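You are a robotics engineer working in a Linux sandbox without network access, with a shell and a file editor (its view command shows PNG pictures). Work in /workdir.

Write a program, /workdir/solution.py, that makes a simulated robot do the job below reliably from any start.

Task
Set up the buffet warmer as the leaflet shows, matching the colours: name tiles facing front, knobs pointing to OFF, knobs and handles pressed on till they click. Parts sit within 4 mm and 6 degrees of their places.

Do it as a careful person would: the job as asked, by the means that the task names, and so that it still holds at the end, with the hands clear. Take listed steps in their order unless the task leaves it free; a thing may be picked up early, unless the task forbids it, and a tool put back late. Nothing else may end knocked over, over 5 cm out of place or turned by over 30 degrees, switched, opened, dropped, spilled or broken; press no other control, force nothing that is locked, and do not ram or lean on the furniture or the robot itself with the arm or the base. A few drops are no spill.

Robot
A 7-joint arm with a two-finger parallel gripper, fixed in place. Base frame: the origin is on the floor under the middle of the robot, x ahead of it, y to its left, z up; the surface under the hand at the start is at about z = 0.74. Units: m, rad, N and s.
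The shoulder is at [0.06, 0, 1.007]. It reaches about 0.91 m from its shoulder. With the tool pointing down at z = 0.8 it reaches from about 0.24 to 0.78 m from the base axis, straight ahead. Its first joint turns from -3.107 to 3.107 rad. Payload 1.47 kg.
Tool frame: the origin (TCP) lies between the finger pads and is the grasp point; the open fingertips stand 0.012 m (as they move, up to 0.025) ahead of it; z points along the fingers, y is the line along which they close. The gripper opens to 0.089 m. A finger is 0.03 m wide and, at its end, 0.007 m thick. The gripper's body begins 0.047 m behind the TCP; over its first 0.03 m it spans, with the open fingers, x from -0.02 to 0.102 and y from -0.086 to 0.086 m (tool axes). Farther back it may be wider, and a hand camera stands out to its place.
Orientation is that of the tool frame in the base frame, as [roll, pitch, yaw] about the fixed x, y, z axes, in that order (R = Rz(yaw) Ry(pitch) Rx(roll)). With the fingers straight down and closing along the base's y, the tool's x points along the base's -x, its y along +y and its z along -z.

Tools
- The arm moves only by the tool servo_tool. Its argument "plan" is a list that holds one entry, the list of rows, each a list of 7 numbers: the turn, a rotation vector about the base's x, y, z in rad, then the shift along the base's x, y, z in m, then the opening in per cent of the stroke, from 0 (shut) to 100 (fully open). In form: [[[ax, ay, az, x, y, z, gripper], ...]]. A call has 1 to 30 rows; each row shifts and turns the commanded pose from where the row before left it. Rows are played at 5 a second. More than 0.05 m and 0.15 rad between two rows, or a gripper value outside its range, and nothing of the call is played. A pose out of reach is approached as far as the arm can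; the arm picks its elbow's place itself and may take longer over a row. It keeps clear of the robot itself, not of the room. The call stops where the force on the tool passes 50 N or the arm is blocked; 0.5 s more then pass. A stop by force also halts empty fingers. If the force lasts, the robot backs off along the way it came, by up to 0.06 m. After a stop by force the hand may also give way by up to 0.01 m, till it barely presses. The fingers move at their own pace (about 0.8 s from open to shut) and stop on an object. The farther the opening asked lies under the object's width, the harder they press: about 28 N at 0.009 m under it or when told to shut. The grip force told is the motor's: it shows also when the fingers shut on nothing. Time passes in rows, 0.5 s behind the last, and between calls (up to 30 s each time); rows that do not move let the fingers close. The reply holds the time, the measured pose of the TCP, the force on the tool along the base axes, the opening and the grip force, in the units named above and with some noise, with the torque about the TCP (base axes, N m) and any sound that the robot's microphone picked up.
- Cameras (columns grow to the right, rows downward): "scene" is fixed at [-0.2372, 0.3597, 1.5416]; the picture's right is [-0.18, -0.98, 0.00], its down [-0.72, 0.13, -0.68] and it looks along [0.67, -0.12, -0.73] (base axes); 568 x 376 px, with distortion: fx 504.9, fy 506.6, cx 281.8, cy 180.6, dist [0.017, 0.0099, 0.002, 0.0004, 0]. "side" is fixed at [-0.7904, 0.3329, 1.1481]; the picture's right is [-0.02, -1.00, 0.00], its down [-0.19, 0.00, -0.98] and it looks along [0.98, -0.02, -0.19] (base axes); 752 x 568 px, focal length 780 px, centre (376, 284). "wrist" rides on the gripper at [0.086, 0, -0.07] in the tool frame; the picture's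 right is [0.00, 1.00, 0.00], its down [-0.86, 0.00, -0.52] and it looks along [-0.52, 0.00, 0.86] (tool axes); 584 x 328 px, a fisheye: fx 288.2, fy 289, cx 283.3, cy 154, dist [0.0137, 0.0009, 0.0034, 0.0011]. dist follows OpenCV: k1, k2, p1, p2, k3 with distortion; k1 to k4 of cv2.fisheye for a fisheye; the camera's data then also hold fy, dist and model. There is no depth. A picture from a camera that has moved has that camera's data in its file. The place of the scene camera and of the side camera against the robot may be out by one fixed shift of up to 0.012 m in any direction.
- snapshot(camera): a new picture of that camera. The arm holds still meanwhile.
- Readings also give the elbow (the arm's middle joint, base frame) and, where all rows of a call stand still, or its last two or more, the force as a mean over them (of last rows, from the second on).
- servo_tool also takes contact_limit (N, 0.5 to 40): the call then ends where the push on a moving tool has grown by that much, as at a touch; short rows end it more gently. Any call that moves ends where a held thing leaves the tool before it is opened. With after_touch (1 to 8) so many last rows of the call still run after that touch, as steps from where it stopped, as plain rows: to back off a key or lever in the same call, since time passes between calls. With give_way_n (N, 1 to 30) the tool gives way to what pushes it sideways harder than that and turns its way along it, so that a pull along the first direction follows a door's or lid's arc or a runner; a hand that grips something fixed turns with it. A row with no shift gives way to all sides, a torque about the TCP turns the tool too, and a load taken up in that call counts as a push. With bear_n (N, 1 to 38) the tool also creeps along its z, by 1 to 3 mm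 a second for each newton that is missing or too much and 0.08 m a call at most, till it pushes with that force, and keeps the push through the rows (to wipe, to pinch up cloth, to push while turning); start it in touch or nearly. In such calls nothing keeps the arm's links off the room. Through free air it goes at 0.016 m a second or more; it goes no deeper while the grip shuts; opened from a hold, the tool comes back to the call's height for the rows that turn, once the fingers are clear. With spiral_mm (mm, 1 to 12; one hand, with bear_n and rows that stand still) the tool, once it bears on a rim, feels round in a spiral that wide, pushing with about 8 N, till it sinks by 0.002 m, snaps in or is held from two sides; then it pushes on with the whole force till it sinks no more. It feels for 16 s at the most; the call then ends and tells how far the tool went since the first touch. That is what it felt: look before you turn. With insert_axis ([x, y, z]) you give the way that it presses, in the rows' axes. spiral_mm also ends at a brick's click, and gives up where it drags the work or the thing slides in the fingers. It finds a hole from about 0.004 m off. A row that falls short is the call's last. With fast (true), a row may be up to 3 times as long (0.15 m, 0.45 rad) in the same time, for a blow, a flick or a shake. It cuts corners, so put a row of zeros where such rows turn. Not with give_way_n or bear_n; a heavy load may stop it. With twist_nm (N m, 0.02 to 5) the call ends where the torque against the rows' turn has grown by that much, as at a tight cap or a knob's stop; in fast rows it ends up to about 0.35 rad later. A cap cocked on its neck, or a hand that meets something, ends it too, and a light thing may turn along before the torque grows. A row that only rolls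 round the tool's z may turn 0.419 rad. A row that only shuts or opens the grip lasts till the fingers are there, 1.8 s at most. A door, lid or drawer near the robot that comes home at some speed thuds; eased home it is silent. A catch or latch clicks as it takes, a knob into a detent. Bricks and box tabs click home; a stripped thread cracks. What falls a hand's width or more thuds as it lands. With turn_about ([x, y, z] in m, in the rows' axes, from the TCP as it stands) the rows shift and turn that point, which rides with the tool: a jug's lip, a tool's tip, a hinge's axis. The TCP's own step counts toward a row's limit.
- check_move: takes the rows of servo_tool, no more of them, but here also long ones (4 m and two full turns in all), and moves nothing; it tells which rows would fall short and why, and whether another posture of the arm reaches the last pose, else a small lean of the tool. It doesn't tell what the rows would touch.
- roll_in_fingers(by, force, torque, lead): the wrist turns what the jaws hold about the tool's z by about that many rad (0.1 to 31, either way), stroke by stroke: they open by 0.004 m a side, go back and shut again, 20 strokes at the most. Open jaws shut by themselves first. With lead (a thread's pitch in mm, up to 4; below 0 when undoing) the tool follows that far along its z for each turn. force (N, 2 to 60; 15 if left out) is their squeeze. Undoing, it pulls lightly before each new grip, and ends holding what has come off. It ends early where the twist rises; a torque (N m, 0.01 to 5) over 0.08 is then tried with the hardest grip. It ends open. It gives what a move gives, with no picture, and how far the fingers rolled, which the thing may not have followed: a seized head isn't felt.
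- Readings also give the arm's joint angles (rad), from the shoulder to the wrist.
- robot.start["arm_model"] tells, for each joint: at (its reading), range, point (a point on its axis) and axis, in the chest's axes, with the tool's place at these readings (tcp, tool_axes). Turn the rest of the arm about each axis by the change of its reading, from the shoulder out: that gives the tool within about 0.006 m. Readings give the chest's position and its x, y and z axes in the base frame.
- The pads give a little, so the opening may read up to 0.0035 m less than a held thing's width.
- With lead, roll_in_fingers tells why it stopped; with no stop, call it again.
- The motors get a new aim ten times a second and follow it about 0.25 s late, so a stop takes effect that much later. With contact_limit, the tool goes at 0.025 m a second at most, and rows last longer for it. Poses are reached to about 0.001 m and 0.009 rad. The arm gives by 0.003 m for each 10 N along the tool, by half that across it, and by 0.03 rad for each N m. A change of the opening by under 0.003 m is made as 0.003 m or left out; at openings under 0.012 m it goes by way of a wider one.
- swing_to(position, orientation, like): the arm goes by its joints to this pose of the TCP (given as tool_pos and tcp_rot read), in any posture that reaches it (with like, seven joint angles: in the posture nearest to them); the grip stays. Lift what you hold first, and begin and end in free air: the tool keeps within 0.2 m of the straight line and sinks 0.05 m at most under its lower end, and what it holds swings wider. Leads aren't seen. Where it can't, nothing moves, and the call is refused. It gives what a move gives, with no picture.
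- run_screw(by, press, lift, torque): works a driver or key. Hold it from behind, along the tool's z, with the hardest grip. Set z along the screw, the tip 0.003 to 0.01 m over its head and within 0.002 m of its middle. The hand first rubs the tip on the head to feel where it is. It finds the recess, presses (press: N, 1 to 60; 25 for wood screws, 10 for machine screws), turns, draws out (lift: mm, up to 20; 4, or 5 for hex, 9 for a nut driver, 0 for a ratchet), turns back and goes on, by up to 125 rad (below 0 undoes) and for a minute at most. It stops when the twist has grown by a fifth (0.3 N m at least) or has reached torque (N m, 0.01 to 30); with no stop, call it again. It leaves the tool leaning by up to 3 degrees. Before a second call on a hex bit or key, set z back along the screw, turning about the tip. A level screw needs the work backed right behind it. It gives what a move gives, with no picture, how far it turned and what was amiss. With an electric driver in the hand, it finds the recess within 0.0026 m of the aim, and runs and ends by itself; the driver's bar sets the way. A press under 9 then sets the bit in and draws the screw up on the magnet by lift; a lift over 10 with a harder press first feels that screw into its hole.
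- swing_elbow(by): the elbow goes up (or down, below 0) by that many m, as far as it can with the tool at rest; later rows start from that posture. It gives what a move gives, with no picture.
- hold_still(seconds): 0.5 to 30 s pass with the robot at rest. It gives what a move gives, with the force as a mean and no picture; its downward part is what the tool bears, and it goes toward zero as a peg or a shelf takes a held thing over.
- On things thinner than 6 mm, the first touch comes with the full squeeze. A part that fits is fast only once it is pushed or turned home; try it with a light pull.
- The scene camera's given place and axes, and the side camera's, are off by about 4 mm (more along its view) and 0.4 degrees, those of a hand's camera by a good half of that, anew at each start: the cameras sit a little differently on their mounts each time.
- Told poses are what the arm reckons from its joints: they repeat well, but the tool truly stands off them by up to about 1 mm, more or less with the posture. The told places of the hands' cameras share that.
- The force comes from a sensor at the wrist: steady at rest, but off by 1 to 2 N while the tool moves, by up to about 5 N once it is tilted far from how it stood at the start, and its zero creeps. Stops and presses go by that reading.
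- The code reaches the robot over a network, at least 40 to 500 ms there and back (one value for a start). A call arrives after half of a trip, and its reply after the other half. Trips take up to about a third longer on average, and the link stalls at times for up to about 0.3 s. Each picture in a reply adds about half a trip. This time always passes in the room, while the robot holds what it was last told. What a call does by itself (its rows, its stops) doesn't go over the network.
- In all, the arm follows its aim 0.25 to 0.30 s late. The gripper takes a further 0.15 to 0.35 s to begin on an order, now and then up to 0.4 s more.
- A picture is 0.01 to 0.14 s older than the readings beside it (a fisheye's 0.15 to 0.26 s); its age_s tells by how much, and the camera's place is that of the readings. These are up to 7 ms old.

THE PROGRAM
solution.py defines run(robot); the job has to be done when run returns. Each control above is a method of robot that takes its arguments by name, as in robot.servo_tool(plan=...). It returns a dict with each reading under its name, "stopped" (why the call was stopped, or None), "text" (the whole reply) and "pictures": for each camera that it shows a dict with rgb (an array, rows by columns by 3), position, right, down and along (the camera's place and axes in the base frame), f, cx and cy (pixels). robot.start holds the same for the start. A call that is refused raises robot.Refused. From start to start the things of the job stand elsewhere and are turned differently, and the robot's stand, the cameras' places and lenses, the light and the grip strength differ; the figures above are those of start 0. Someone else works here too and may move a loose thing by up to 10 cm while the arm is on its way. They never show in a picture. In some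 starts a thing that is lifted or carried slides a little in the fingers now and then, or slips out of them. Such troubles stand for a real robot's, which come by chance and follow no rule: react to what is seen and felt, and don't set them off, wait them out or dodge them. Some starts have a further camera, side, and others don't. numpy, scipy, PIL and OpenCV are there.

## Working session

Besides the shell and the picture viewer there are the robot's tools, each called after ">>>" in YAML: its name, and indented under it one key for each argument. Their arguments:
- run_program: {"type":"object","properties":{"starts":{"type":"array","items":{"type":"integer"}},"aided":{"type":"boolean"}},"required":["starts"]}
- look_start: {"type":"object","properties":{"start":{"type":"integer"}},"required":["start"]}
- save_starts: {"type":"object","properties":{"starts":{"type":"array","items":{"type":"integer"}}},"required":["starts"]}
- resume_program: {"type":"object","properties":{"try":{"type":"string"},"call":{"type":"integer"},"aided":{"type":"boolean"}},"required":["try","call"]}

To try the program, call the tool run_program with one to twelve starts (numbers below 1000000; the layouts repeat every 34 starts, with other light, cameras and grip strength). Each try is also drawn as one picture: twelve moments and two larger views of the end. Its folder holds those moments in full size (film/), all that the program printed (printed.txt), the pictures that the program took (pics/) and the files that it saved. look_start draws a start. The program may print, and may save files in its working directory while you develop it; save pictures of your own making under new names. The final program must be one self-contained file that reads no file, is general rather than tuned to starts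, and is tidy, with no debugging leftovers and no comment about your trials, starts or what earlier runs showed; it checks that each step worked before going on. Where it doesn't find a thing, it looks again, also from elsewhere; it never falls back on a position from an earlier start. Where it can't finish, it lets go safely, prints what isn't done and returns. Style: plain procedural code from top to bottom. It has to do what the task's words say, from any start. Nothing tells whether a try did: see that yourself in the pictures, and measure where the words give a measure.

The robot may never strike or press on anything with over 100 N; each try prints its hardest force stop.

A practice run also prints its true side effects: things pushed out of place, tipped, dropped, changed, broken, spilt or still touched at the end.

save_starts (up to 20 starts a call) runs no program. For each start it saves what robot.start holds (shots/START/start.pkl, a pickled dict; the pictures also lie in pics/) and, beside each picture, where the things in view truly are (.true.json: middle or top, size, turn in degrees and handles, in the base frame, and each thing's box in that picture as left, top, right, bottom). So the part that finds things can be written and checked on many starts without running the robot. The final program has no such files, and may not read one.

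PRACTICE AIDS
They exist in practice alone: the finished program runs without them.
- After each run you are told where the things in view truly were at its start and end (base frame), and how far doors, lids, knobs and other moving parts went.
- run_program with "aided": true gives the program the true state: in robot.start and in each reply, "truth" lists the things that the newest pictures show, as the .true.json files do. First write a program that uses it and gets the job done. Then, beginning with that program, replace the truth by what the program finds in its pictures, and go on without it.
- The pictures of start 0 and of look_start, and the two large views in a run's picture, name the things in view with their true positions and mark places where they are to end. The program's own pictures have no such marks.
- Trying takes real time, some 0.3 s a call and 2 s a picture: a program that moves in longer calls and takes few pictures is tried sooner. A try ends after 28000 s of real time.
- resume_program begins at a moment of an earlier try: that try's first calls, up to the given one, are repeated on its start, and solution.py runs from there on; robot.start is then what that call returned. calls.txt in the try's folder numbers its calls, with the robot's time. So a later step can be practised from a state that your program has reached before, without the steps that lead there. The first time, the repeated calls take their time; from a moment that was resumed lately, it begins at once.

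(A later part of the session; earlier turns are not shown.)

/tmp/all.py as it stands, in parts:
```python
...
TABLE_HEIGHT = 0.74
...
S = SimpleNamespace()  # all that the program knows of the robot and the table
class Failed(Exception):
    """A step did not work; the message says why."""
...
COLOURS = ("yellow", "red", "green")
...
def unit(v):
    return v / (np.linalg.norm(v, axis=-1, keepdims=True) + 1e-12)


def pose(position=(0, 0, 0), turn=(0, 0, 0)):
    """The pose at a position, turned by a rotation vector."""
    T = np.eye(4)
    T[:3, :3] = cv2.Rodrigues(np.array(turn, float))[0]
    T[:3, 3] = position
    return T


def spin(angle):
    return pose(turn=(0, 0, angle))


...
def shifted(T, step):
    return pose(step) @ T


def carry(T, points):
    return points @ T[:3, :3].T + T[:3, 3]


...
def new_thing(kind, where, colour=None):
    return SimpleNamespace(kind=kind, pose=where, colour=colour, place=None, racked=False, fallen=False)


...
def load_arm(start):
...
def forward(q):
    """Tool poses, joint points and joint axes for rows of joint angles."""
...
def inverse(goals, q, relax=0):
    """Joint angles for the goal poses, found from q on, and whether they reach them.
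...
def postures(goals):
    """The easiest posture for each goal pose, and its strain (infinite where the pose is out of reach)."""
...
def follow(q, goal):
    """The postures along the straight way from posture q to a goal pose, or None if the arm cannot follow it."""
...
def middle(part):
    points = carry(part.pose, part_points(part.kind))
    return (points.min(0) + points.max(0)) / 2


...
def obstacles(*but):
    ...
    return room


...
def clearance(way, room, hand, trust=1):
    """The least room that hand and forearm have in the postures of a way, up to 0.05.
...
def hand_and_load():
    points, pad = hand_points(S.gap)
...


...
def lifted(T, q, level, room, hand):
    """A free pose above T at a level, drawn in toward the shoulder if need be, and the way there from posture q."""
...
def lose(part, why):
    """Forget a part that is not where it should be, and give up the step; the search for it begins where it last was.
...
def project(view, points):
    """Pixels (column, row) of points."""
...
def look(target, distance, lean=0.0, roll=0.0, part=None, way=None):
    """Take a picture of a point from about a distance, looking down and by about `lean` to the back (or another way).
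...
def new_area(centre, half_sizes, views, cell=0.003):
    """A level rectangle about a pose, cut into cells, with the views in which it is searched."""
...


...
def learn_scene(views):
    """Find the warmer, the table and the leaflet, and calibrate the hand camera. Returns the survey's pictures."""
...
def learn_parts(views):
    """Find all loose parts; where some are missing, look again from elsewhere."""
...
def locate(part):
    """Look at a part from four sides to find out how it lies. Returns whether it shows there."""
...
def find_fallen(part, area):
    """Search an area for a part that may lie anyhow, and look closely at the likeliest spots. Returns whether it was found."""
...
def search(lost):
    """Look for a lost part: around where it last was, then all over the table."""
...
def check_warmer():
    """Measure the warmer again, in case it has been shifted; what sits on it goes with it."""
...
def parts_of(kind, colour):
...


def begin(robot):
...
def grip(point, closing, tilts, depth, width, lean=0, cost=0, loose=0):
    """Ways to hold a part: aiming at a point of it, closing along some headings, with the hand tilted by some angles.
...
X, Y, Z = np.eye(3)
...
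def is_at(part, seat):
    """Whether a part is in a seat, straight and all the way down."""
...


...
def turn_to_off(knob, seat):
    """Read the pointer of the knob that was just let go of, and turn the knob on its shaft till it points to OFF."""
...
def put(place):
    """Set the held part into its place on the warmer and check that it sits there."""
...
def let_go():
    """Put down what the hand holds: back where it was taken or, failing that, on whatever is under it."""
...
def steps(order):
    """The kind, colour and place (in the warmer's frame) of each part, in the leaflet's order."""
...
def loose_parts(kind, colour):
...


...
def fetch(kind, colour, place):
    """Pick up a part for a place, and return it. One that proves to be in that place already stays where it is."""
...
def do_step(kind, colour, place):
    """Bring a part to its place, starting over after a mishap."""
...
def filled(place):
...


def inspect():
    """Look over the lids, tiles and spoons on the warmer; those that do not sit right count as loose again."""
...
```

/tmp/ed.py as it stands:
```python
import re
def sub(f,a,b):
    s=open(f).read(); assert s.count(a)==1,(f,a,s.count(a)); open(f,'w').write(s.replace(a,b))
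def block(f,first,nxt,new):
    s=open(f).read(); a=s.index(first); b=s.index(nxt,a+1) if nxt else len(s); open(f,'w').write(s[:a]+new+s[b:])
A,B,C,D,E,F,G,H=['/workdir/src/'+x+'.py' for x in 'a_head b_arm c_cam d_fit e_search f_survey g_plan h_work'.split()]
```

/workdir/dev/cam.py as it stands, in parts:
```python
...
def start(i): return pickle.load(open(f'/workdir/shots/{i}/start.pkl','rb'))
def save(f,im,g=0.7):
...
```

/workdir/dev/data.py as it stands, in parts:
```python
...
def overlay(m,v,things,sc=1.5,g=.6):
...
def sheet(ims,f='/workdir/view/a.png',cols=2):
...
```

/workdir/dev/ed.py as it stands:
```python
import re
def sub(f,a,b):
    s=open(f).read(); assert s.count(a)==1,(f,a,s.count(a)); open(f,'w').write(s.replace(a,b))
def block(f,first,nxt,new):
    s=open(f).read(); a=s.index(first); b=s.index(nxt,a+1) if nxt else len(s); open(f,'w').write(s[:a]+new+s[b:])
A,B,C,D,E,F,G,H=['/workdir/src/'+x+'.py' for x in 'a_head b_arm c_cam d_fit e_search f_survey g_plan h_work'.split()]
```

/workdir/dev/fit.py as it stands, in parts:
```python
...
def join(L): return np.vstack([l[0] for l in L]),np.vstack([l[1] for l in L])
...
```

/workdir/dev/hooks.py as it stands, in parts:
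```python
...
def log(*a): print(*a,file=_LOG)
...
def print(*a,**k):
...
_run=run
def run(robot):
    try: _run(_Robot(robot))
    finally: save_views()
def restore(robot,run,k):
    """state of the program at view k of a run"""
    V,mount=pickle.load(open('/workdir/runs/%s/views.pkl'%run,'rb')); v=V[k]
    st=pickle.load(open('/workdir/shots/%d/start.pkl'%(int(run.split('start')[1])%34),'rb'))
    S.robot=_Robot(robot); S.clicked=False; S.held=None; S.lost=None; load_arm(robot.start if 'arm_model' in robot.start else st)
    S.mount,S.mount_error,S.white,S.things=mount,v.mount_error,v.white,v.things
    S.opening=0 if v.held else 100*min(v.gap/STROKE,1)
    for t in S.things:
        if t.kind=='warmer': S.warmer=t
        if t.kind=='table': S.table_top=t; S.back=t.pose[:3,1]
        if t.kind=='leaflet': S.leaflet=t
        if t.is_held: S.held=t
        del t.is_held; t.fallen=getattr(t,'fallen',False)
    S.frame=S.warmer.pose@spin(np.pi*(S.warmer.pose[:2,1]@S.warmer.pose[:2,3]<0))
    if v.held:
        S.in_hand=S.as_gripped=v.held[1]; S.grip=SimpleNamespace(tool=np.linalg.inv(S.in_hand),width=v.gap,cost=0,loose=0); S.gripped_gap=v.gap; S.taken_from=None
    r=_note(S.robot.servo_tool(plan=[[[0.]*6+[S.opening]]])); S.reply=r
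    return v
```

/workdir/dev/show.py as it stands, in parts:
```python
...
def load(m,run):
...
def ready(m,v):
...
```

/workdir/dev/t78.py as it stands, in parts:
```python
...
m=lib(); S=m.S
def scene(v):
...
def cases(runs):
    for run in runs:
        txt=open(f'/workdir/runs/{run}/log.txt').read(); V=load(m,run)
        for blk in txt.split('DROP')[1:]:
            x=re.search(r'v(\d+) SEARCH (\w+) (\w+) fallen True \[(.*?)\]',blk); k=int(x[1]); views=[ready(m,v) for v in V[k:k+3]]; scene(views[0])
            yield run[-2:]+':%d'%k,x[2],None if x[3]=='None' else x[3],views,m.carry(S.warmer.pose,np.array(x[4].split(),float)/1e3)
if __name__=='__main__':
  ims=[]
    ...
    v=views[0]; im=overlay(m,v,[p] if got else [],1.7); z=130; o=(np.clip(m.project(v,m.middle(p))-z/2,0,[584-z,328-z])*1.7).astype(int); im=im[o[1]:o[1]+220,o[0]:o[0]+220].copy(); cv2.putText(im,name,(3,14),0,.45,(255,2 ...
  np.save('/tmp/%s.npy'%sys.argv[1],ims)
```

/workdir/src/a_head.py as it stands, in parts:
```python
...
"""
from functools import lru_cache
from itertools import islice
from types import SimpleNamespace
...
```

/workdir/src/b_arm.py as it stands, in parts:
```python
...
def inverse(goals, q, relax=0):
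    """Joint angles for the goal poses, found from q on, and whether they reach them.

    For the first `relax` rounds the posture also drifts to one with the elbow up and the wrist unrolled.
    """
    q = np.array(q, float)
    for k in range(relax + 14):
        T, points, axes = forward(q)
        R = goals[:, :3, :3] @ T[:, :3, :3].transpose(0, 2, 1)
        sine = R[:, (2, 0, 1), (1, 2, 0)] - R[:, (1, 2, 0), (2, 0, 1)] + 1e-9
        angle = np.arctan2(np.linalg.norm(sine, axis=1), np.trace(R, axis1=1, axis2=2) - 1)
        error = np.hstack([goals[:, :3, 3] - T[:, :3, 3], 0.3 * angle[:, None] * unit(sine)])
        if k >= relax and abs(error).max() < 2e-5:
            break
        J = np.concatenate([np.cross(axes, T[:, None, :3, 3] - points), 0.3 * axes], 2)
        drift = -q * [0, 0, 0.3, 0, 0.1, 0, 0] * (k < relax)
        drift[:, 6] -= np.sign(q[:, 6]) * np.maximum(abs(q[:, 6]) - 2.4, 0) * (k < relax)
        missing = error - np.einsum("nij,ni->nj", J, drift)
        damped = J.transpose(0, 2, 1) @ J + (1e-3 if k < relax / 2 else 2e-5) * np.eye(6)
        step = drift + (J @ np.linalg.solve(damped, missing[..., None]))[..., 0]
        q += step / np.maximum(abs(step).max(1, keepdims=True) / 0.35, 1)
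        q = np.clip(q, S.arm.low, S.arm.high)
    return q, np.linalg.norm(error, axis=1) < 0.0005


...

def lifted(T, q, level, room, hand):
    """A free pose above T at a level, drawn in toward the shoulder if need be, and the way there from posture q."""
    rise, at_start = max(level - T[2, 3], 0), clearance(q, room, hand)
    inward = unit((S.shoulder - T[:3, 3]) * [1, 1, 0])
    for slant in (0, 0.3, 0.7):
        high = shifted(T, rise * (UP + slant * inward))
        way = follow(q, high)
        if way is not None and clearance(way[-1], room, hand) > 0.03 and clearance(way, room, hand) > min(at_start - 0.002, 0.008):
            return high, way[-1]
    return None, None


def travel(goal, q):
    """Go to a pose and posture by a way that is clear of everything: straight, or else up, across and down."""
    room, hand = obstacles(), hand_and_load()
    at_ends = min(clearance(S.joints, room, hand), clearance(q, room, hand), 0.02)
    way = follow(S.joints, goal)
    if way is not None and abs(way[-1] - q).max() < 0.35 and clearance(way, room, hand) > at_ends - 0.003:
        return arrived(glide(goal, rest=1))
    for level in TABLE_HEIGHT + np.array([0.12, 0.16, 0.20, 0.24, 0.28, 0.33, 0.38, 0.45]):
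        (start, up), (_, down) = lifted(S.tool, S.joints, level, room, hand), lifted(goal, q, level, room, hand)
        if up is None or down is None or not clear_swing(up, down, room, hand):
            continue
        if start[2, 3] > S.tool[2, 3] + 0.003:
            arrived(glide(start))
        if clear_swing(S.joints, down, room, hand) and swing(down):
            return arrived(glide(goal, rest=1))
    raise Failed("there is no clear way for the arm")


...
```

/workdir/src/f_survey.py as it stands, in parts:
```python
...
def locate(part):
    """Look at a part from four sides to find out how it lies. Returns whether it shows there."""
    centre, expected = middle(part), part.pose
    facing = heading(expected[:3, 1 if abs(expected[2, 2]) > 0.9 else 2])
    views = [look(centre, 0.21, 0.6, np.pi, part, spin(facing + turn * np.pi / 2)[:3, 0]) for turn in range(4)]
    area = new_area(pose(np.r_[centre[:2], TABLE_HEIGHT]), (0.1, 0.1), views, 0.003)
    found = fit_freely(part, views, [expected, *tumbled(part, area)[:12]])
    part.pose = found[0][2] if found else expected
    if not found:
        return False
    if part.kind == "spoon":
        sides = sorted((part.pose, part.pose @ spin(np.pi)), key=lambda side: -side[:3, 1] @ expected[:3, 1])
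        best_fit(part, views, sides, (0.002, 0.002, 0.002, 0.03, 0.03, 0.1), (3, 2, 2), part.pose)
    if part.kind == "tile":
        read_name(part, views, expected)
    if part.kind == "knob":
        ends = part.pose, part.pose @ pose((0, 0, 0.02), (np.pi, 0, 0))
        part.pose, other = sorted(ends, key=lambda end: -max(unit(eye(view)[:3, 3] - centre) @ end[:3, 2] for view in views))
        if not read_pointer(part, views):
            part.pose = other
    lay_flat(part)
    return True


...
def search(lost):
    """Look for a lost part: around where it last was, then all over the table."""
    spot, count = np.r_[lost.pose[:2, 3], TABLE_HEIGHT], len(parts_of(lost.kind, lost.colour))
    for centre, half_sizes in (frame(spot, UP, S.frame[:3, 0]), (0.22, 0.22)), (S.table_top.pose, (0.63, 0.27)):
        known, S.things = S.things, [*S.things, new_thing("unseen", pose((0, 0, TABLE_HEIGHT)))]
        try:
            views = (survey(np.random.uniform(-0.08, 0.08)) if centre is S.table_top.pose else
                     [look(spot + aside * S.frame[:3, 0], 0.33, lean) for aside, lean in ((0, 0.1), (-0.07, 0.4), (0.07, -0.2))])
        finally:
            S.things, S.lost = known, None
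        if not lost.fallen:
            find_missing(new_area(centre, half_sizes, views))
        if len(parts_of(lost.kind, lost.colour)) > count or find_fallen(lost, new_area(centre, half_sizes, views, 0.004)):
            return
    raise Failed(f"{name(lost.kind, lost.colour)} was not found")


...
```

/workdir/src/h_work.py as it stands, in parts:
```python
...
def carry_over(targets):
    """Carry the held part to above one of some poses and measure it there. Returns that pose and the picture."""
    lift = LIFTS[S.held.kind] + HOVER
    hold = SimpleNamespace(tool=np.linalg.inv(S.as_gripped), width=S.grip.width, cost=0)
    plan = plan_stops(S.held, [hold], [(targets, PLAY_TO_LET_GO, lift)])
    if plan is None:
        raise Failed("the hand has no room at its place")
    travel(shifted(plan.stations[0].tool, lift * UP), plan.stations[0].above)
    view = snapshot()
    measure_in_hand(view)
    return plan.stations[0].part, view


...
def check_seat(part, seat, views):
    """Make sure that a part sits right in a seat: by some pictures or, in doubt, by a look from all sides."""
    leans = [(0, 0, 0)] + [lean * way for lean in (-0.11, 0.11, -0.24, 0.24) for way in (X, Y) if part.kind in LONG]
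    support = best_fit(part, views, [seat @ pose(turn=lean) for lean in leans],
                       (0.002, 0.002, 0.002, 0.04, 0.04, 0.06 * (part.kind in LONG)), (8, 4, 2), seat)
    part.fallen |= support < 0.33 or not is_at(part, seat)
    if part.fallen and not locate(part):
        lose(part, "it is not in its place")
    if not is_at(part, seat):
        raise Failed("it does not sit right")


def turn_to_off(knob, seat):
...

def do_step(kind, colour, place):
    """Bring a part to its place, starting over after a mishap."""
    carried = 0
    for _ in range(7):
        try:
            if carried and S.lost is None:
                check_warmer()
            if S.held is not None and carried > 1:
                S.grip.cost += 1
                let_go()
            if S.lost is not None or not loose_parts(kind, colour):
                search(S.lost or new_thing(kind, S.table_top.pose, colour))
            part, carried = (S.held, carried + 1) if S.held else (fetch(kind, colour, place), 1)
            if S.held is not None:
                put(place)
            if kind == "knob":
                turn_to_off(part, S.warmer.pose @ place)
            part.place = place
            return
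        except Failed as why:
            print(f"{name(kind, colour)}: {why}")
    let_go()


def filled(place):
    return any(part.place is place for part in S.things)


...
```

View /workdir/view/a.png

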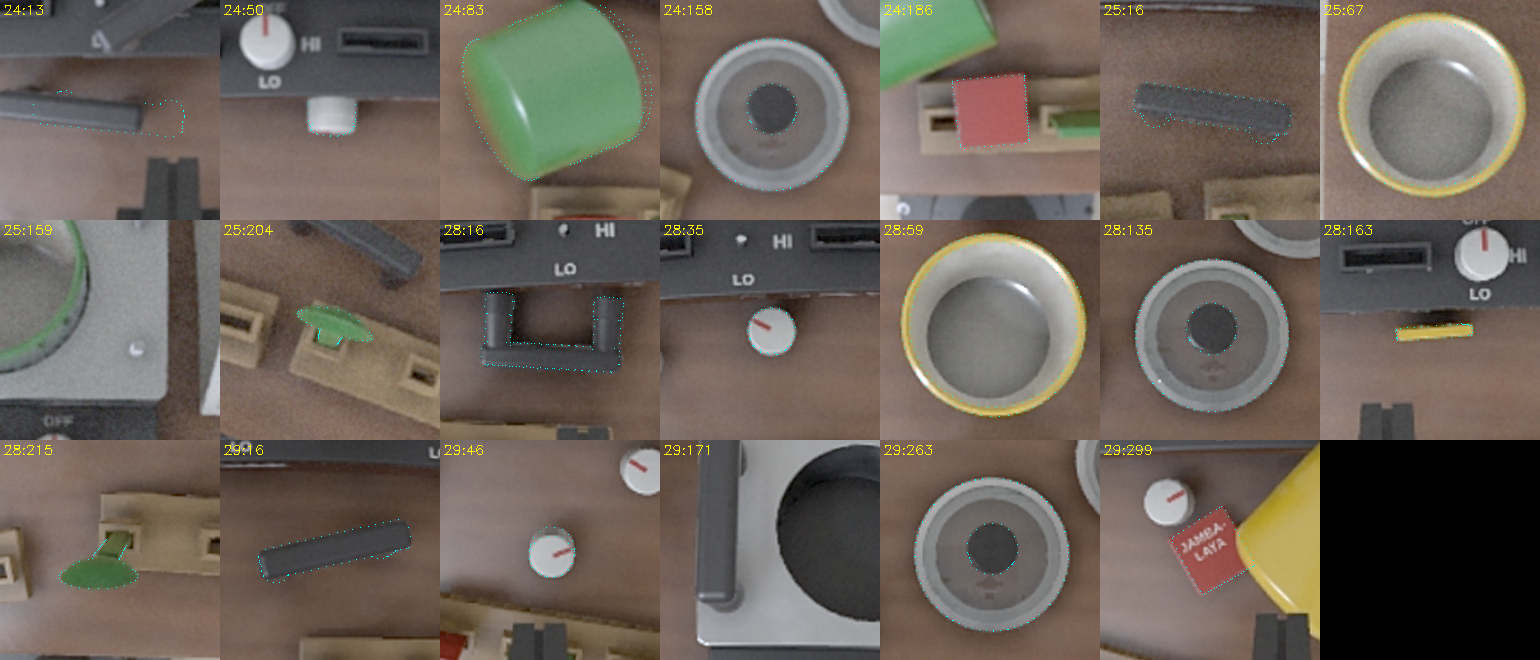

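```bash
cd /workdir; grep -B9 -m1 "red spoon: there is no place" runs/030_start24/log.txt | sed 's/  */ /g' | cut -c1-170; echo; grep -B3 -A12 -m1 "green spoon: there is no place" runs/030_start25/log.txt | sed 's/  */ /g' | cut -c1-170; echo; tail -5 runs/030_start25/log.txt | cut -c1-170; grep -B3 -A3 -m1 "handle: there is no place" runs/030_start25/log.txt | sed 's/  */ /g' | cut -c1-170;  grep -E "SITS" runs/030_start2[58]/log.txt | awk '{print $4,$6,$7}' | sort | uniq | awk '{a[$1]=a[$1]" "substr($2,1,1)$3} END{for(k in a) print k,a[k]}'
```

```text
 v253 fit spoon 0.74 d [-0.4 0. -0. ] t [ 0. -0.1 0. ] in hand
 slid [-0.4 0. -0. ]
 TRUE in hand-est [-0.1 -1. 0.4] yaw -19.1 tilt 1
 v253 fit warmer 0.92 d [-0.3 0.7 0. ] t [ 0. 0. -0.1] [0. 0. 0.] r[ 0. 0. -0.]
 above 0.2 at [-124.4 75.4] 21.5 F [ 0.6 -0.3 -0.1] off [0.7 0.3] gap 30.8
 t2573 play {'bear_n': 5, 'insert_axis': [0, 0, -1]} asked [0. 0. 0.] went [ 0.2 0.2 -0.1] F [ 0.3 -0.4 4.3] gap 30.8 | 
 t2576 NEWPOS yellow buffet spoon [550. 522. 844.] tilt 0 yaw -44.0 tool [549.7 520.4 890.2] was []
 v254 SITS spoon yellow True 0.93 [-0.4 0.8 -0.6] [-0.1 0.1 0.2]
 TRUE placed-est [0.5 0.1 0.1] yaw 1.2 tilt 0
the red spoon: there is no place to look from

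 t2104 NEWPOS green buffet spoon [715. 259. 844.] tilt 0 yaw -47.0 tool [714.4 258.8 888. ] was []
 v214 SITS spoon green False 0.91 [ 0.3 -0. -0.3] [ 0.2 0.1 -0.3]
 TRUE placed-est [0.5 0.3 0.4] yaw -0.4 tilt 0
the green spoon: there is no place to look from
 v218 fit warmer 0.83 d [0.4 0.4 0. ] t [ 0. 0. -0.2] [-0. 0. 0.] r[0. 0. 0.]
 v222 SITS lid None True 0.46 [ 0.2 0.9 -0.5] [0.1 0.1 0. ]
 v226 FREE lid 208 0.49 [ 2.9 -0.3 96.9] r[-0.8 -4. -4.6]; 208 0.49 [ 2.9 -0.3 96.9] r[-0.9 -4. 0.1]
t2169 v226 LOCATE lid None True [ 2.9 -0.3 96.9] r[ 2.9 -3.7 -103.4] tilt 4
 TRUE located-est [-0.1 -0.4 2. ] yaw -122.8 tilt 4
 v222 SITS lid None True 0.51 [ 2. -0.1 0.4] [ 2.9 -3.7 -103.4]
 v226 SITS spoon yellow True 0.88 [-0.8 -0.3 -0.4] [-0.2 0.2 -0.2]
 v226 SITS spoon red True 0.94 [-0.6 0.2 -0.2] [-0. 0.2 -0.7]
 v226 SITS tile yellow True 0.69 [-0.3 -0.4 0.5] [-0.4 0.2 -0.1]
 v226 SITS tile red True 0.84 [-0.2 -0.1 0.1] [-0.4 0.2 -0.1]
 v226 SITS tile green True 0.88 [ 0. 0.4 -0.1] [0. 0.3 0.3]
 v226 SITS spoon green False 0.88 [-0. 0.4 -0.8] [0.2 0.5 0.4]

    v411 FREE crock 
    v420 FREE crock 
the yellow crock: the yellow crock was not found
stopped: there is no place to look from
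not done: a handle, the yellow crock, a lid
t263 v27 SEARCH handle None fallen True [ 171.4 -113.9 -0. ] r[-0. 0. -0.6]
 v29 FREE handle 
 v38 FREE handle 28 0.31 [612.7 -49.9 66.4] r[ 6.2 -135.4 -8.9]; 23 0.29 [602.4 -39.1 62.7] r[ -15.9 -147.2 1.1]
a handle: there is no place to look from
 v40 fit warmer 0.93 d [-0.4 0.1 0. ] t [0. 0. 0.] [0. 0. 0.] r[ 0. 0. -0.]
 v41 fit handle 0.18 d [ 9.8 3.2 -11. ] t [-0. 0. -2.3] [622.9 -47.1 55.4] r[ 3.4 -135.6 -10. ] [13.8 18.8 19.5 19.1 19.2 21.1 18.8]
 shows 0.29
crock  T0.65 T0.68 T0.69 T0.71
lid  T0.32 T0.45 T0.46 T0.47 T0.50 T0.51 T0.52 T0.54 T0.55 T0.61
spoon  F0.80 F0.88 F0.91 T0.43 T0.74 T0.79 T0.88 T0.90 T0.91 T0.92 T0.94 T0.95 T0.96 T0.97
tile  T0.61 T0.69 T0.77 T0.82 T0.83 T0.84 T0.85 T0.87 T0.88 T0.90 T0.91
```

```bash
cd /workdir/dev; cat > t79.py <<'E'
from t78 import *
V=load(m,'030_start24'); v=ready(m,V[254]); scene(v)
m.load_arm(pickle.load(open('/workdir/shots/24/start.pkl','rb')))
print(open('/workdir/runs/030_start24/calls.txt').read()[-500:])
print(re.findall(r'TAKE spoon.*',open('/workdir/runs/030_start24/log.txt').read()))
S.tool=v.tool; S.gap=v.gap; q,c=m.postures([S.tool]); S.joints=q[0]; print(q,c,S.tool[:3,2],S.tool[:3,3])
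room,hand=m.obstacles(),m.hand_and_load(); print('at start',m.clearance(S.joints,room,hand))
for level in .74+np.array([0.12, 0.16, 0.20, 0.24, 0.28, 0.33, 0.38, 0.45]):
    rise=max(level-S.tool[2,3],0); inward=m.unit((S.shoulder-S.tool[:3,3])*[1,1,0]); out=[]
    for slant in (0,.3,.7):
        way=m.follow(S.joints,m.shifted(S.tool,rise*(m.UP+slant*inward))); out.append(way is not None and (round(m.clearance(way[-1],room,hand)*1e3,1),round(m.clearance(way,room,hand)*1e3,1)))
    print(level,out)
for t in S.things: print(t.kind,t.colour,np.round(m.carry(np.linalg.inv(S.warmer.pose),t.pose[:3,3])*1e3),end='; ')
E
python t79.py
```

```text
ervo_tool
1018 2529.6 s servo_tool
1019 2532.4 s servo_tool
1020 2535.7 s servo_tool
1021 2539.0 s swing_to
1022 2542.0 s swing_to
1023 2545.1 s swing_to
1024 2547.6 s servo_tool
1025 2547.9 s snapshot
1026 2549.7 s servo_tool
1027 2552.4 s servo_tool
1028 2553.7 s servo_tool
1029 2560.6 s servo_tool
1030 2567.4 s servo_tool
1031 2569.9 s servo_tool
1032 2571.4 s servo_tool
1033 2573.4 s servo_tool
1034 2575.5 s servo_tool
1035 2577.6 s servo_tool
1036 2577.9 s snapshot
1037 2579.6 s servo_tool

['TAKE spoon yellow cost 3.3 w34 grip z [ 0.   0.3 -0.9] x [-0.  -0.9 -0.3] at [ 181.5 -306.5   12.1] r[  0.    0.  -19.6] [ 0.  -0.3 -0.   2.6  0.3  0.6  2.5]']
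[[ 0.9   0.55 -0.17  1.44  0.3   0.85  2.59]] [0.59] [ 0.14  0.31 -0.94] [0.54 0.5  0.95]
at start 0.023302748575878912
0.86 [(np.float64(23.3), np.float64(23.3)), (np.float64(23.3), np.float64(23.3)), (np.float64(23.3), np.float64(23.3))]
0.9 [(np.float64(23.3), np.float64(23.3)), (np.float64(23.3), np.float64(23.3)), (np.float64(23.3), np.float64(23.3))]
0.94 [(np.float64(23.3), np.float64(23.3)), (np.float64(23.3), np.float64(23.3)), (np.float64(23.3), np.float64(23.3))]
0.98 [(np.float64(33.2), np.float64(23.3)), (np.float64(41.7), np.float64(23.3)), (np.float64(44.6), np.float64(23.3))]
1.02 [(np.float64(33.2), np.float64(23.3)), (50.0, np.float64(23.3)), (50.0, np.float64(23.3))]
1.07 [(np.float64(33.2), np.float64(23.3)), (50.0, np.float64(23.3)), (50.0, np.float64(23.3))]
1.12 [(np.float64(33.2), np.float64(23.3)), (50.0, np.float64(23.3)), (50.0, np.float64(23.3))]
1.19 [False, (50.0, np.float64(23.3)), (50.0, np.float64(23.3))]
warmer None [0. 0. 0.]; table None [ 182. -121.    0.]; leaflet None [456. -84.   0.]; crock yellow [-125.    1.   25.]; crock red [ 1.  0. 25.]; lid None [-0.  0. 95.]; lid None [-125.   -0.   95.]; spoon yellow [-125.   75.   40.]; spoon red [ 124. -284.   12.]; spoon green [  68. -264.   12.]; tile yellow [-152.  -94.   32.]; tile green [ 98. -95.  32.]; handle None [-200.    0.   76.]; knob None [ 31. -96.  32.]; knob None [-95. -96.  32.]; handle None [294. -40.  12.]; knob None [ -55. -134.   21.]; crock green [630.  34.  66.]; tile rack None [ -45. -294.   12.]; tile rack None [-196. -298.   12.]; tile red [-183. -268.   35.]; tile rack None [-120. -296.   12.]; spoon rack None [ 181. -306.   12.]; 
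```

```bash
cd /workdir/dev; grep -n "swing refused\|swing ended" ../runs/030_start*/log.txt | cut -c1-330 | awk 'NR<8'; grep -c "swing refused" ../runs/030_start*/log.txt; cat >> t79.py <<'E'
print()
p=m.parts_of('spoon','red')[0]
def glide(goal,**k): S.joints=m.follow(S.joints,goal)[-1]; S.tool=goal; return dict(stopped=None)
def swing(q): S.joints=q; S.tool=m.forward(q[None])[0][0]; return True
m.glide,m.swing,m.snapshot=glide,swing,lambda:None
tr=m.travel
def travel(g,q):
    try: tr(g,q); print('ok',q)
    except m.Failed: print('fail',q); raise
m.travel=travel; S.back=S.table_top.pose[:3,1]
m.look(m.middle(p),.18,lean=.6,part=p)
E
python t79.py | tail -n 8 | cut -c1-200
```

```text
../runs/030_start24/log.txt:251:    swing ended in [ 1.   0.   0.3  1.9 -0.3  0.8  0.7] wanted [ 1.3  0.  -0.   1.9 -0.3  0.8  0.7]
../runs/030_start25/log.txt:127:    swing ended in [0.3 0.  0.4 2.2 0.  0.7 1.3] wanted [0.6 0.  0.  2.2 0.  0.7 1.3]
../runs/030_start28/log.txt:146:    swing ended in [ 0.9 -0.   0.4  2.3 -0.3  0.6  0.7] wanted [ 1.3 -0.  -0.   2.3 -0.3  0.6  0.7]
../runs/030_start28/log.txt:426:    swing ended in [ 1.2 -0.   0.3  1.9 -0.4  0.8  0.9] wanted [ 1.5 -0.   0.   1.9 -0.4  0.9  0.9]
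../runs/030_start28/log.txt:439:    swing ended in [ 1.2 -0.   0.3  2.  -0.4  0.8  0.9] wanted [ 1.5 -0.   0.   2.  -0.4  0.8  0.9]
../runs/030_start28/log.txt:514:    swing ended in [ 1.1 -0.   0.3  2.  -0.4  0.8  0.9] wanted [ 1.4 -0.   0.   2.  -0.4  0.8  0.9]
../runs/030_start24/log.txt:0
../runs/030_start25/log.txt:0
../runs/030_start28/log.txt:0
../runs/030_start29/log.txt:0
0.94 [(np.float64(23.3), np.float64(23.3)), (np.float64(23.3), np.float64(23.3)), (np.float64(23.3), np.float64(23.3))]
0.98 [(np.float64(33.2), np.float64(23.3)), (np.float64(41.7), np.float64(23.3)), (np.float64(44.6), np.float64(23.3))]
1.02 [(np.float64(33.2), np.float64(23.3)), (50.0, np.float64(23.3)), (50.0, np.float64(23.3))]
1.07 [(np.float64(33.2), np.float64(23.3)), (50.0, np.float64(23.3)), (50.0, np.float64(23.3))]
1.12 [(np.float64(33.2), np.float64(23.3)), (50.0, np.float64(23.3)), (50.0, np.float64(23.3))]
1.19 [False, (50.0, np.float64(23.3)), (50.0, np.float64(23.3))]
warmer None [0. 0. 0.]; table None [ 182. -121.    0.]; leaflet None [456. -84.   0.]; crock yellow [-125.    1.   25.]; crock red [ 1.  0. 25.]; lid None [-0.  0. 95.]; lid None [-125.   -0.   95.]; 
ok [-0.06 -0.2  -0.16  2.61  0.86  0.85 -1.61]
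```

```bash
cd /workdir; ls runs/030_start24 runs/030_start24/pics | head -20; tail -22 runs/030_start24/log.txt | head -14 | sed 's/  */ /g' | cut -c1-170; f=$(ls runs/030_start24/pics/*.json | tail -1); cat $f | cut -c1-600
```

```text
runs/030_start24:
calls.txt
film
film.png
log.txt
pics
printed.txt
solution.py
views.pkl

runs/030_start24/pics:
000_scene.json
000_scene.png
000_side.json
000_side.png
000_wrist.json
000_wrist.png
003_wrist.json
003_wrist.png
007_wrist.json
 v253 fit warmer 0.92 d [-0.3 0.7 0. ] t [ 0. 0. -0.1] [0. 0. 0.] r[ 0. 0. -0.]
 above 0.2 at [-124.4 75.4] 21.5 F [ 0.6 -0.3 -0.1] off [0.7 0.3] gap 30.8
 t2573 play {'bear_n': 5, 'insert_axis': [0, 0, -1]} asked [0. 0. 0.] went [ 0.2 0.2 -0.1] F [ 0.3 -0.4 4.3] gap 30.8 | 
 t2576 NEWPOS yellow buffet spoon [550. 522. 844.] tilt 0 yaw -44.0 tool [549.7 520.4 890.2] was []
 v254 SITS spoon yellow True 0.93 [-0.4 0.8 -0.6] [-0.1 0.1 0.2]
 TRUE placed-est [0.5 0.1 0.1] yaw 1.2 tilt 0
the red spoon: there is no place to look from
the red spoon: there is no place to look from
the red spoon: there is no place to look from
the red spoon: there is no place to look from
the red spoon: there is no place to look from
the red spoon: there is no place to look from
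the red spoon: there is no place to look from
the green spoon: there is no place to look from
{"position": [0.1752, 0.2139, 0.9406], "right": [-0.7677, 0.6407, -0.0035], "down": [0.4531, 0.5468, 0.7041], "along": [0.4531, 0.539, -0.7101], "f": 288.2, "cx": 283.3, "cy": 154.0, "fy": 289.0, "dist": [0.0137, 0.0009, 0.0034, 0.0011], "model": "fisheye", "age_s": 0.205}
```

View /workdir/runs/030_start24/film/11_2580s.png

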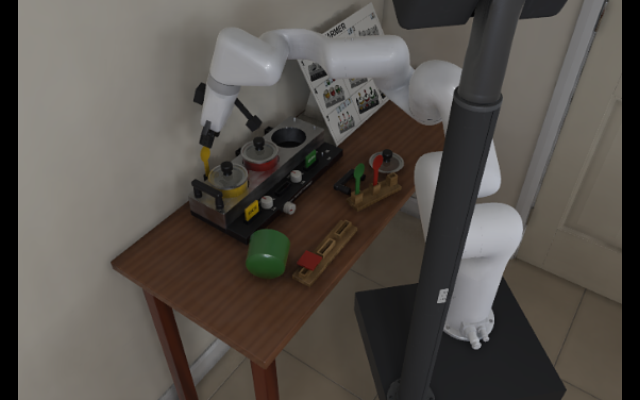

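```bash
cd /workdir/dev; cat > t80.py <<'E'
from t78 import *
V=load(m,'030_start24'); v=ready(m,V[254]); print([t.kind for t in v.things if t.kind=='unseen']); scene(v)
m.load_arm(pickle.load(open('/workdir/shots/24/start.pkl','rb'))); print(S.arm.low,S.arm.high)
q,c=m.postures([m.shifted(V[253].tool,-.065*m.UP)]); print(q,c)
q=m.follow(q[0],v.tool)[-1]; print(q)
p=m.parts_of('spoon','red')[0]
def glide(goal,**k): S.joints=m.follow(S.joints,goal)[-1]; S.tool=goal; return dict(stopped=None)
def swing(q): S.joints=q; S.tool=m.forward(q[None])[0][0]; return True
m.glide,m.swing,m.snapshot=glide,swing,lambda:None
tr=m.travel; n=[0]
def travel(g,q):
    try: tr(g,q); print('ok',q,n)
    except m.Failed: n[0]+=1; raise
m.travel=travel
for q0 in (q,q+[0,0,0,0,0,0,-2*np.pi],m.inverse(v.tool[None],(q+[.4,0,-.6,0,.4,0,0])[None])[0][0],m.inverse(v.tool[None],(q-[.4,0,-.6,0,.4,0,0])[None])[0][0]):
    S.tool=v.tool; S.gap=v.gap; S.joints=q0; n[0]=0; print(q0,end=' ')
    try: m.look(m.middle(p),.18,lean=.6,part=p)
    except m.Failed as e: print(e,n)
E
python t80.py | cut -c1-200
```

```text
[]
[-2.97 -1.94 -2.97  0.62 -2.   -1.58 -2.97] [2.97 1.98 2.97 3.08 2.   3.03 2.97]
[[ 0.43  0.74  0.53  1.42 -0.51  0.75 -2.82]] [1.68]Traceback (most recent call last):
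  File "/workdir/dev/t80.py", line 5, in <module>
    q=m.follow(q[0],v.tool)[-1]; print(q)
      ~~~~~~~~~~~~~~~~~~~~~^^^^
TypeError: 'NoneType' object is not subscriptable
```

```bash
cd /workdir; python - <<'E'
import sys; sys.path.insert(0,'/workdir/dev')
from ed import *
sub(B,'''    q = np.array(q, float)
    for k in range(relax + 14):
''','''    q, free = np.array(q, float), np.ones((len(q), 7), bool)
    low, high = np.minimum(S.arm.low, q if relax == 0 else np.inf), np.maximum(S.arm.high, q if relax == 0 else -np.inf)
    for k in range(relax + 14):
''')
sub(B,"0.3 * axes], 2)\n","0.3 * axes], 2) * free[..., None]\n")
sub(B,'''        q = np.clip(q, S.arm.low, S.arm.high)
''','''        free = (low <= q) & (q <= high) | (relax > 0)  # a joint at its end leaves the next round to the others
        q = np.clip(q, low, high)
''')
sub(B,'''def lifted(T, q, level, room, hand):
    """A free pose above T at a level, drawn in toward the shoulder if need be, and the way there from posture q."""
    rise, at_start = max(level - T[2, 3], 0), clearance(q, room, hand)
    inward = unit((S.shoulder - T[:3, 3]) * [1, 1, 0])
    for slant in (0, 0.3, 0.7):
''','''def lifted(T, q, level, slants, room, hand):
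    """A free pose above T at a level, drawn in toward the shoulder if need be, and the posture there, coming from q."""
    rise, at_start = max(level - T[2, 3], 0), clearance(q, room, hand)
    inward = unit((S.shoulder - T[:3, 3]) * [1, 1, 0])
    for slant in slants:
''')
sub(B,'''    for level in TABLE_HEIGHT + np.array([0.12, 0.16, 0.20, 0.24, 0.28, 0.33, 0.38, 0.45]):
        (start, up), (_, down) = lifted(S.tool, S.joints, level, room, hand), lifted(goal, q, level, room, hand)
''','''    levels = TABLE_HEIGHT + np.array([0.12, 0.16, 0.20, 0.24, 0.28, 0.33, 0.38, 0.45])
    for slants, level in product(((0, 0.3, 0.7), (0.7, 0.3, 0, -0.3)), levels):
        (start, up), (_, down) = (lifted(*end, level, slants, room, hand) for end in ((S.tool, S.joints), (goal, q)))
''')
sub(A,"import islice","import islice, product")
E
cd dev; sed -i 's/^q=m.follow(q\[0\],v.tool)\[-1\]; print(q)/q=m.follow(q[0],v.tool)[-1]; print(q); S.arm.low-=.08; q2=m.follow(m.postures([m.shifted(V[253].tool,-.065*m.UP)])[0][0],v.tool)[-1]; S.arm.low+=.08/; s/for q0 in (q,q+\[0,0,0,0,0,0,-2\*np.pi\],/for q0 in (q,q2,/' t80.py; python t80.py | cut -c1-200
```

```text
[]
[-2.97 -1.94 -2.97  0.62 -2.   -1.58 -2.97] [2.97 1.98 2.97 3.08 2.   3.03 2.97]
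[[ 0.43  0.74  0.53  1.42 -0.51  0.75 -2.82]] [1.68]
[-0.05  1.18  1.52  1.37 -1.23  1.26 -2.97]
[-0.05  1.18  1.52  1.37 -1.23  1.26 -2.97] ok [-0.06 -0.2  -0.16  2.61  0.86  0.85 -1.61] [0]
[-0.01  0.97  1.27  1.39 -0.95  1.08 -3.05] ok [-0.06 -0.2  -0.16  2.61  0.86  0.85 -1.61] [0]
[-0.05  1.18  1.52  1.37 -1.23  1.26 -2.97] ok [-0.06 -0.2  -0.16  2.61  0.86  0.85 -1.61] [0]
[-0.04  1.37  1.74  1.36 -1.47  1.43 -2.94] ok [-0.06 -0.2  -0.16  2.61  0.86  0.85 -1.61] [0]
```

```bash
cd /workdir; python - <<'E'
import sys; sys.path.insert(0,'/workdir/dev')
from ed import *
sub(F,'''    views = [look(centre, 0.21, 0.6, np.pi, part, spin(facing + turn * np.pi / 2)[:3, 0]) for turn in range(4)]
    area =''','''    views = []
    for turn in range(4):
        with suppress(Failed):
            views.append(look(centre, 0.21, 0.6, np.pi, part, spin(facing + turn * np.pi / 2)[:3, 0]))
    if len(views) < 2:
        return False
    area =''')
sub(A,"from functools","from contextlib import suppress\nfrom functools")
sub(F,"            S.things, S.lost = known, None\n","            S.things = known\n")
sub(F,'''find_fallen(lost, new_area(centre, half_sizes, views, 0.004)):
            return
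''','''find_fallen(lost, new_area(centre, half_sizes, views, 0.004)):
            S.lost = None
            return
''')
sub(H,'''    if not is_at(part, seat):
        raise Failed("it does not sit right")
''','''    if not is_at(part, seat):
        raise Failed("it does not sit right")
    part.fallen = False
''')
sub(H,'''    if plan is None:
        raise Failed("no grip reaches both it and its place")
''','''    if plan is None:
        part.fallen = True
        lose(part, "no grip reaches both it and its place")
''')
block(H,"def do_step(","def filled",'''def do_step(kind, colour, place):
    """Bring a part to its place, starting over after a mishap."""
    carried = 0
    for _ in range(7):
        try:
            if carried and S.lost is None:
                check_warmer()
            if S.held is not None and carried > 1:
                S.grip.cost += 1
                let_go()
            if S.lost is not None:
                search(S.lost)
            if not loose_parts(kind, colour):
                search(new_thing(kind, S.table_top.pose, colour))
            part, carried = (S.held, carried + 1) if S.held else (fetch(kind, colour, place), 1)
            if S.held is not None:
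                put(place)
            if kind == "knob":
                turn_to_off(part, S.warmer.pose @ place)
            part.place = place
            return
        except Failed as why:
            print(f"{name(kind, colour)}: {why}")
    raise Failed(f"{name(kind, colour)} cannot be put in its place")


''')
block(H,"def run(robot):",None,'') if 0 else None
s=open(H).read(); s=s[:s.index("def run(robot):")]+'''def run(robot):
    jobs, views = steps(COLOURS), begin(robot)
    home = S.tool, S.joints
    try:
        learn_parts(learn_scene(views))
        jobs[:2] = sorted(jobs[:2], key=lambda job: np.linalg.norm((S.warmer.pose @ job[2])[:2, 3]))  # the nearer end first
        for _ in range(3):
            for kind, colour, place in jobs:
                if not filled(place):
                    do_step(kind, colour, place)
            inspect()
            if all(filled(place) for _, _, place in jobs):
                break
    except (Failed, robot.Refused) as why:
        print(f"stopped: {why}")
        let_go()
    with suppress(Failed, robot.Refused):
        travel(*home)
    missing = [name(kind, colour) for kind, colour, place in jobs if not filled(place)]
    print("not done: " + ", ".join(missing) if missing else "the warmer is set up")
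'''
open(H,'w').write(s)
E
cat > dev/t81.py <<'E'
from t78 import *
# replay LOCATE events
def events(spec):
    for arg in spec:
        run,ks=arg.split(':'); V=load(m,run); txt=open(f'/workdir/runs/{run}/log.txt').read()
        for k in ks.split(','):
            k=int(k); x=re.search(r'v%d LOCATE (\w+) (\w+)'%k,txt); views=[ready(m,v) for v in V[k-3:k+1]]; scene(views[-1])
            kind,col,P0,P=[f for f in V[k].fits if f[0]==x[1]][-1]
            p=min([t for t in S.things if t.kind==kind and t.colour==col],key=lambda t:np.linalg.norm(t.pose[:3,3]-P0[:3,3])); p.pose=P0; p.fallen=True
            yield run[-2:]+':%d'%k,p,views
if __name__=='__main__':
  ims=[]; ff=m.fit_freely
  for name,p,views in events(sys.argv[2:]):
    it=iter(views); m.look=lambda *a,**k:next(it); res=[]
    def fit_freely(*a): res.append(ff(*a)); return res[-1]
    m.fit_freely=fit_freely; ok=m.locate(p); X=p.pose; out=[]
    for e in res[0][:4]:
        p.pose=e[2]; out.append('%.0f %.2f t%.0f'%(e[0],e[1],np.degrees(np.arccos(np.clip(e[2][2,2],-1,1)))))
    p.pose=X; print(name,p.kind,ok,np.round(m.carry(np.linalg.inv(S.warmer.pose),m.middle(p))*1e3,1),'t%.0f'%np.degrees(np.arccos(np.clip(X[2,2],-1,1))),'y',(X[:3,1]@S.warmer.pose[:3,:3]).round(1),'|',' | '.join(out),flush=True)
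    for v in views[::1]:
        im=overlay(m,v,[p] if ok else [],1.3); z=120; o=(np.clip(m.project(v,m.middle(p))-z/2,0,[584-z,328-z])*1.3).astype(int); im=im[o[1]:o[1]+155,o[0]:o[0]+155].copy(); cv2.putText(im,name,(3,14),0,.45,(255,255,0),1); ims.append(im)
  np.save('/tmp/%s.npy'%sys.argv[1],ims)
E
cd dev; (python t81.py a 030_start24:19,27,56,192 030_start25:22,169,210 > /tmp/o1 2>&1 & python t81.py b 030_start28:22,29,41,141,169 030_start29:22,80 > /tmp/o2 2>&1; wait); cat /tmp/o1 /tmp/o2; python -c "
from data import *
sheet([*np.load('/tmp/a.npy'),*np.load('/tmp/b.npy')],cols=8)"
```

```text
24:19 handle False [ 37.9 -73.   82.2] t29 y [-0.  -1.  -0.2] | 
24:27 handle False [270.6 -40.3   9.5] t89 y [ 0.  -0.1  1. ] | 
24:56 knob True [ -57.2 -133.3   16.8] t111 y [ 0.  -0.4  0.9] | 40 0.39 t111 | 34 0.36 t38 | 33 0.37 t25 | 33 0.35 t37
24:192 tile True [-181.2 -289.8   28.1] t90 y [0. 0. 1.] | 147 0.80 t90 | 147 0.79 t90 | 147 0.79 t90 | 146 0.79 t90
25:22 handle True [ 160.6 -118.5   18.8] t0 y [-0.  1. -0.] | 57 0.40 t2
25:169 lid True [-82.9 -59.6  42.5] t90 y [ 0. -0.  1.] | 22 0.29 t92
25:210 spoon True [  47.8 -260.1   75.6] t0 y [-0.1  1.   0. ] | 140 0.70 t1 | 23 0.27 t152 | 21 0.26 t155
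28:22 handle True [ 143.3 -154.5    9.6] t90 y [ 0. -0.  1.] | 158 0.50 t92
28:29 handle True [-53.2  -0.2  85.6] t90 y [ 0. -0.  1.] | 133 0.46 t92 | 131 0.45 t93 | 125 0.44 t91 | 47 0.30 t77
28:41 knob True [ -79.  -148.3   10. ] t0 y [0.1 1.  0. ] | 138 0.70 t2 | 137 0.70 t2 | 137 0.70 t2 | 135 0.69 t2
28:141 lid False [-151.9  -31.4   97.7] t8 y [ 0.   1.  -0.1] | 
28:169 tile True [-124.6 -139.6   22.1] t0 y [-0.  1.  0.] | 138 0.77 t180 | 126 0.77 t90 | 124 0.76 t90 | 117 0.77 t0
29:22 handle True [ 163.1 -118.    21.2] t0 y [-0.  1. -0.] | 38 0.33 t3
29:80 knob False [303.7 -74.1   7.4] t11 y [-0.   1.   0.2] | 
```

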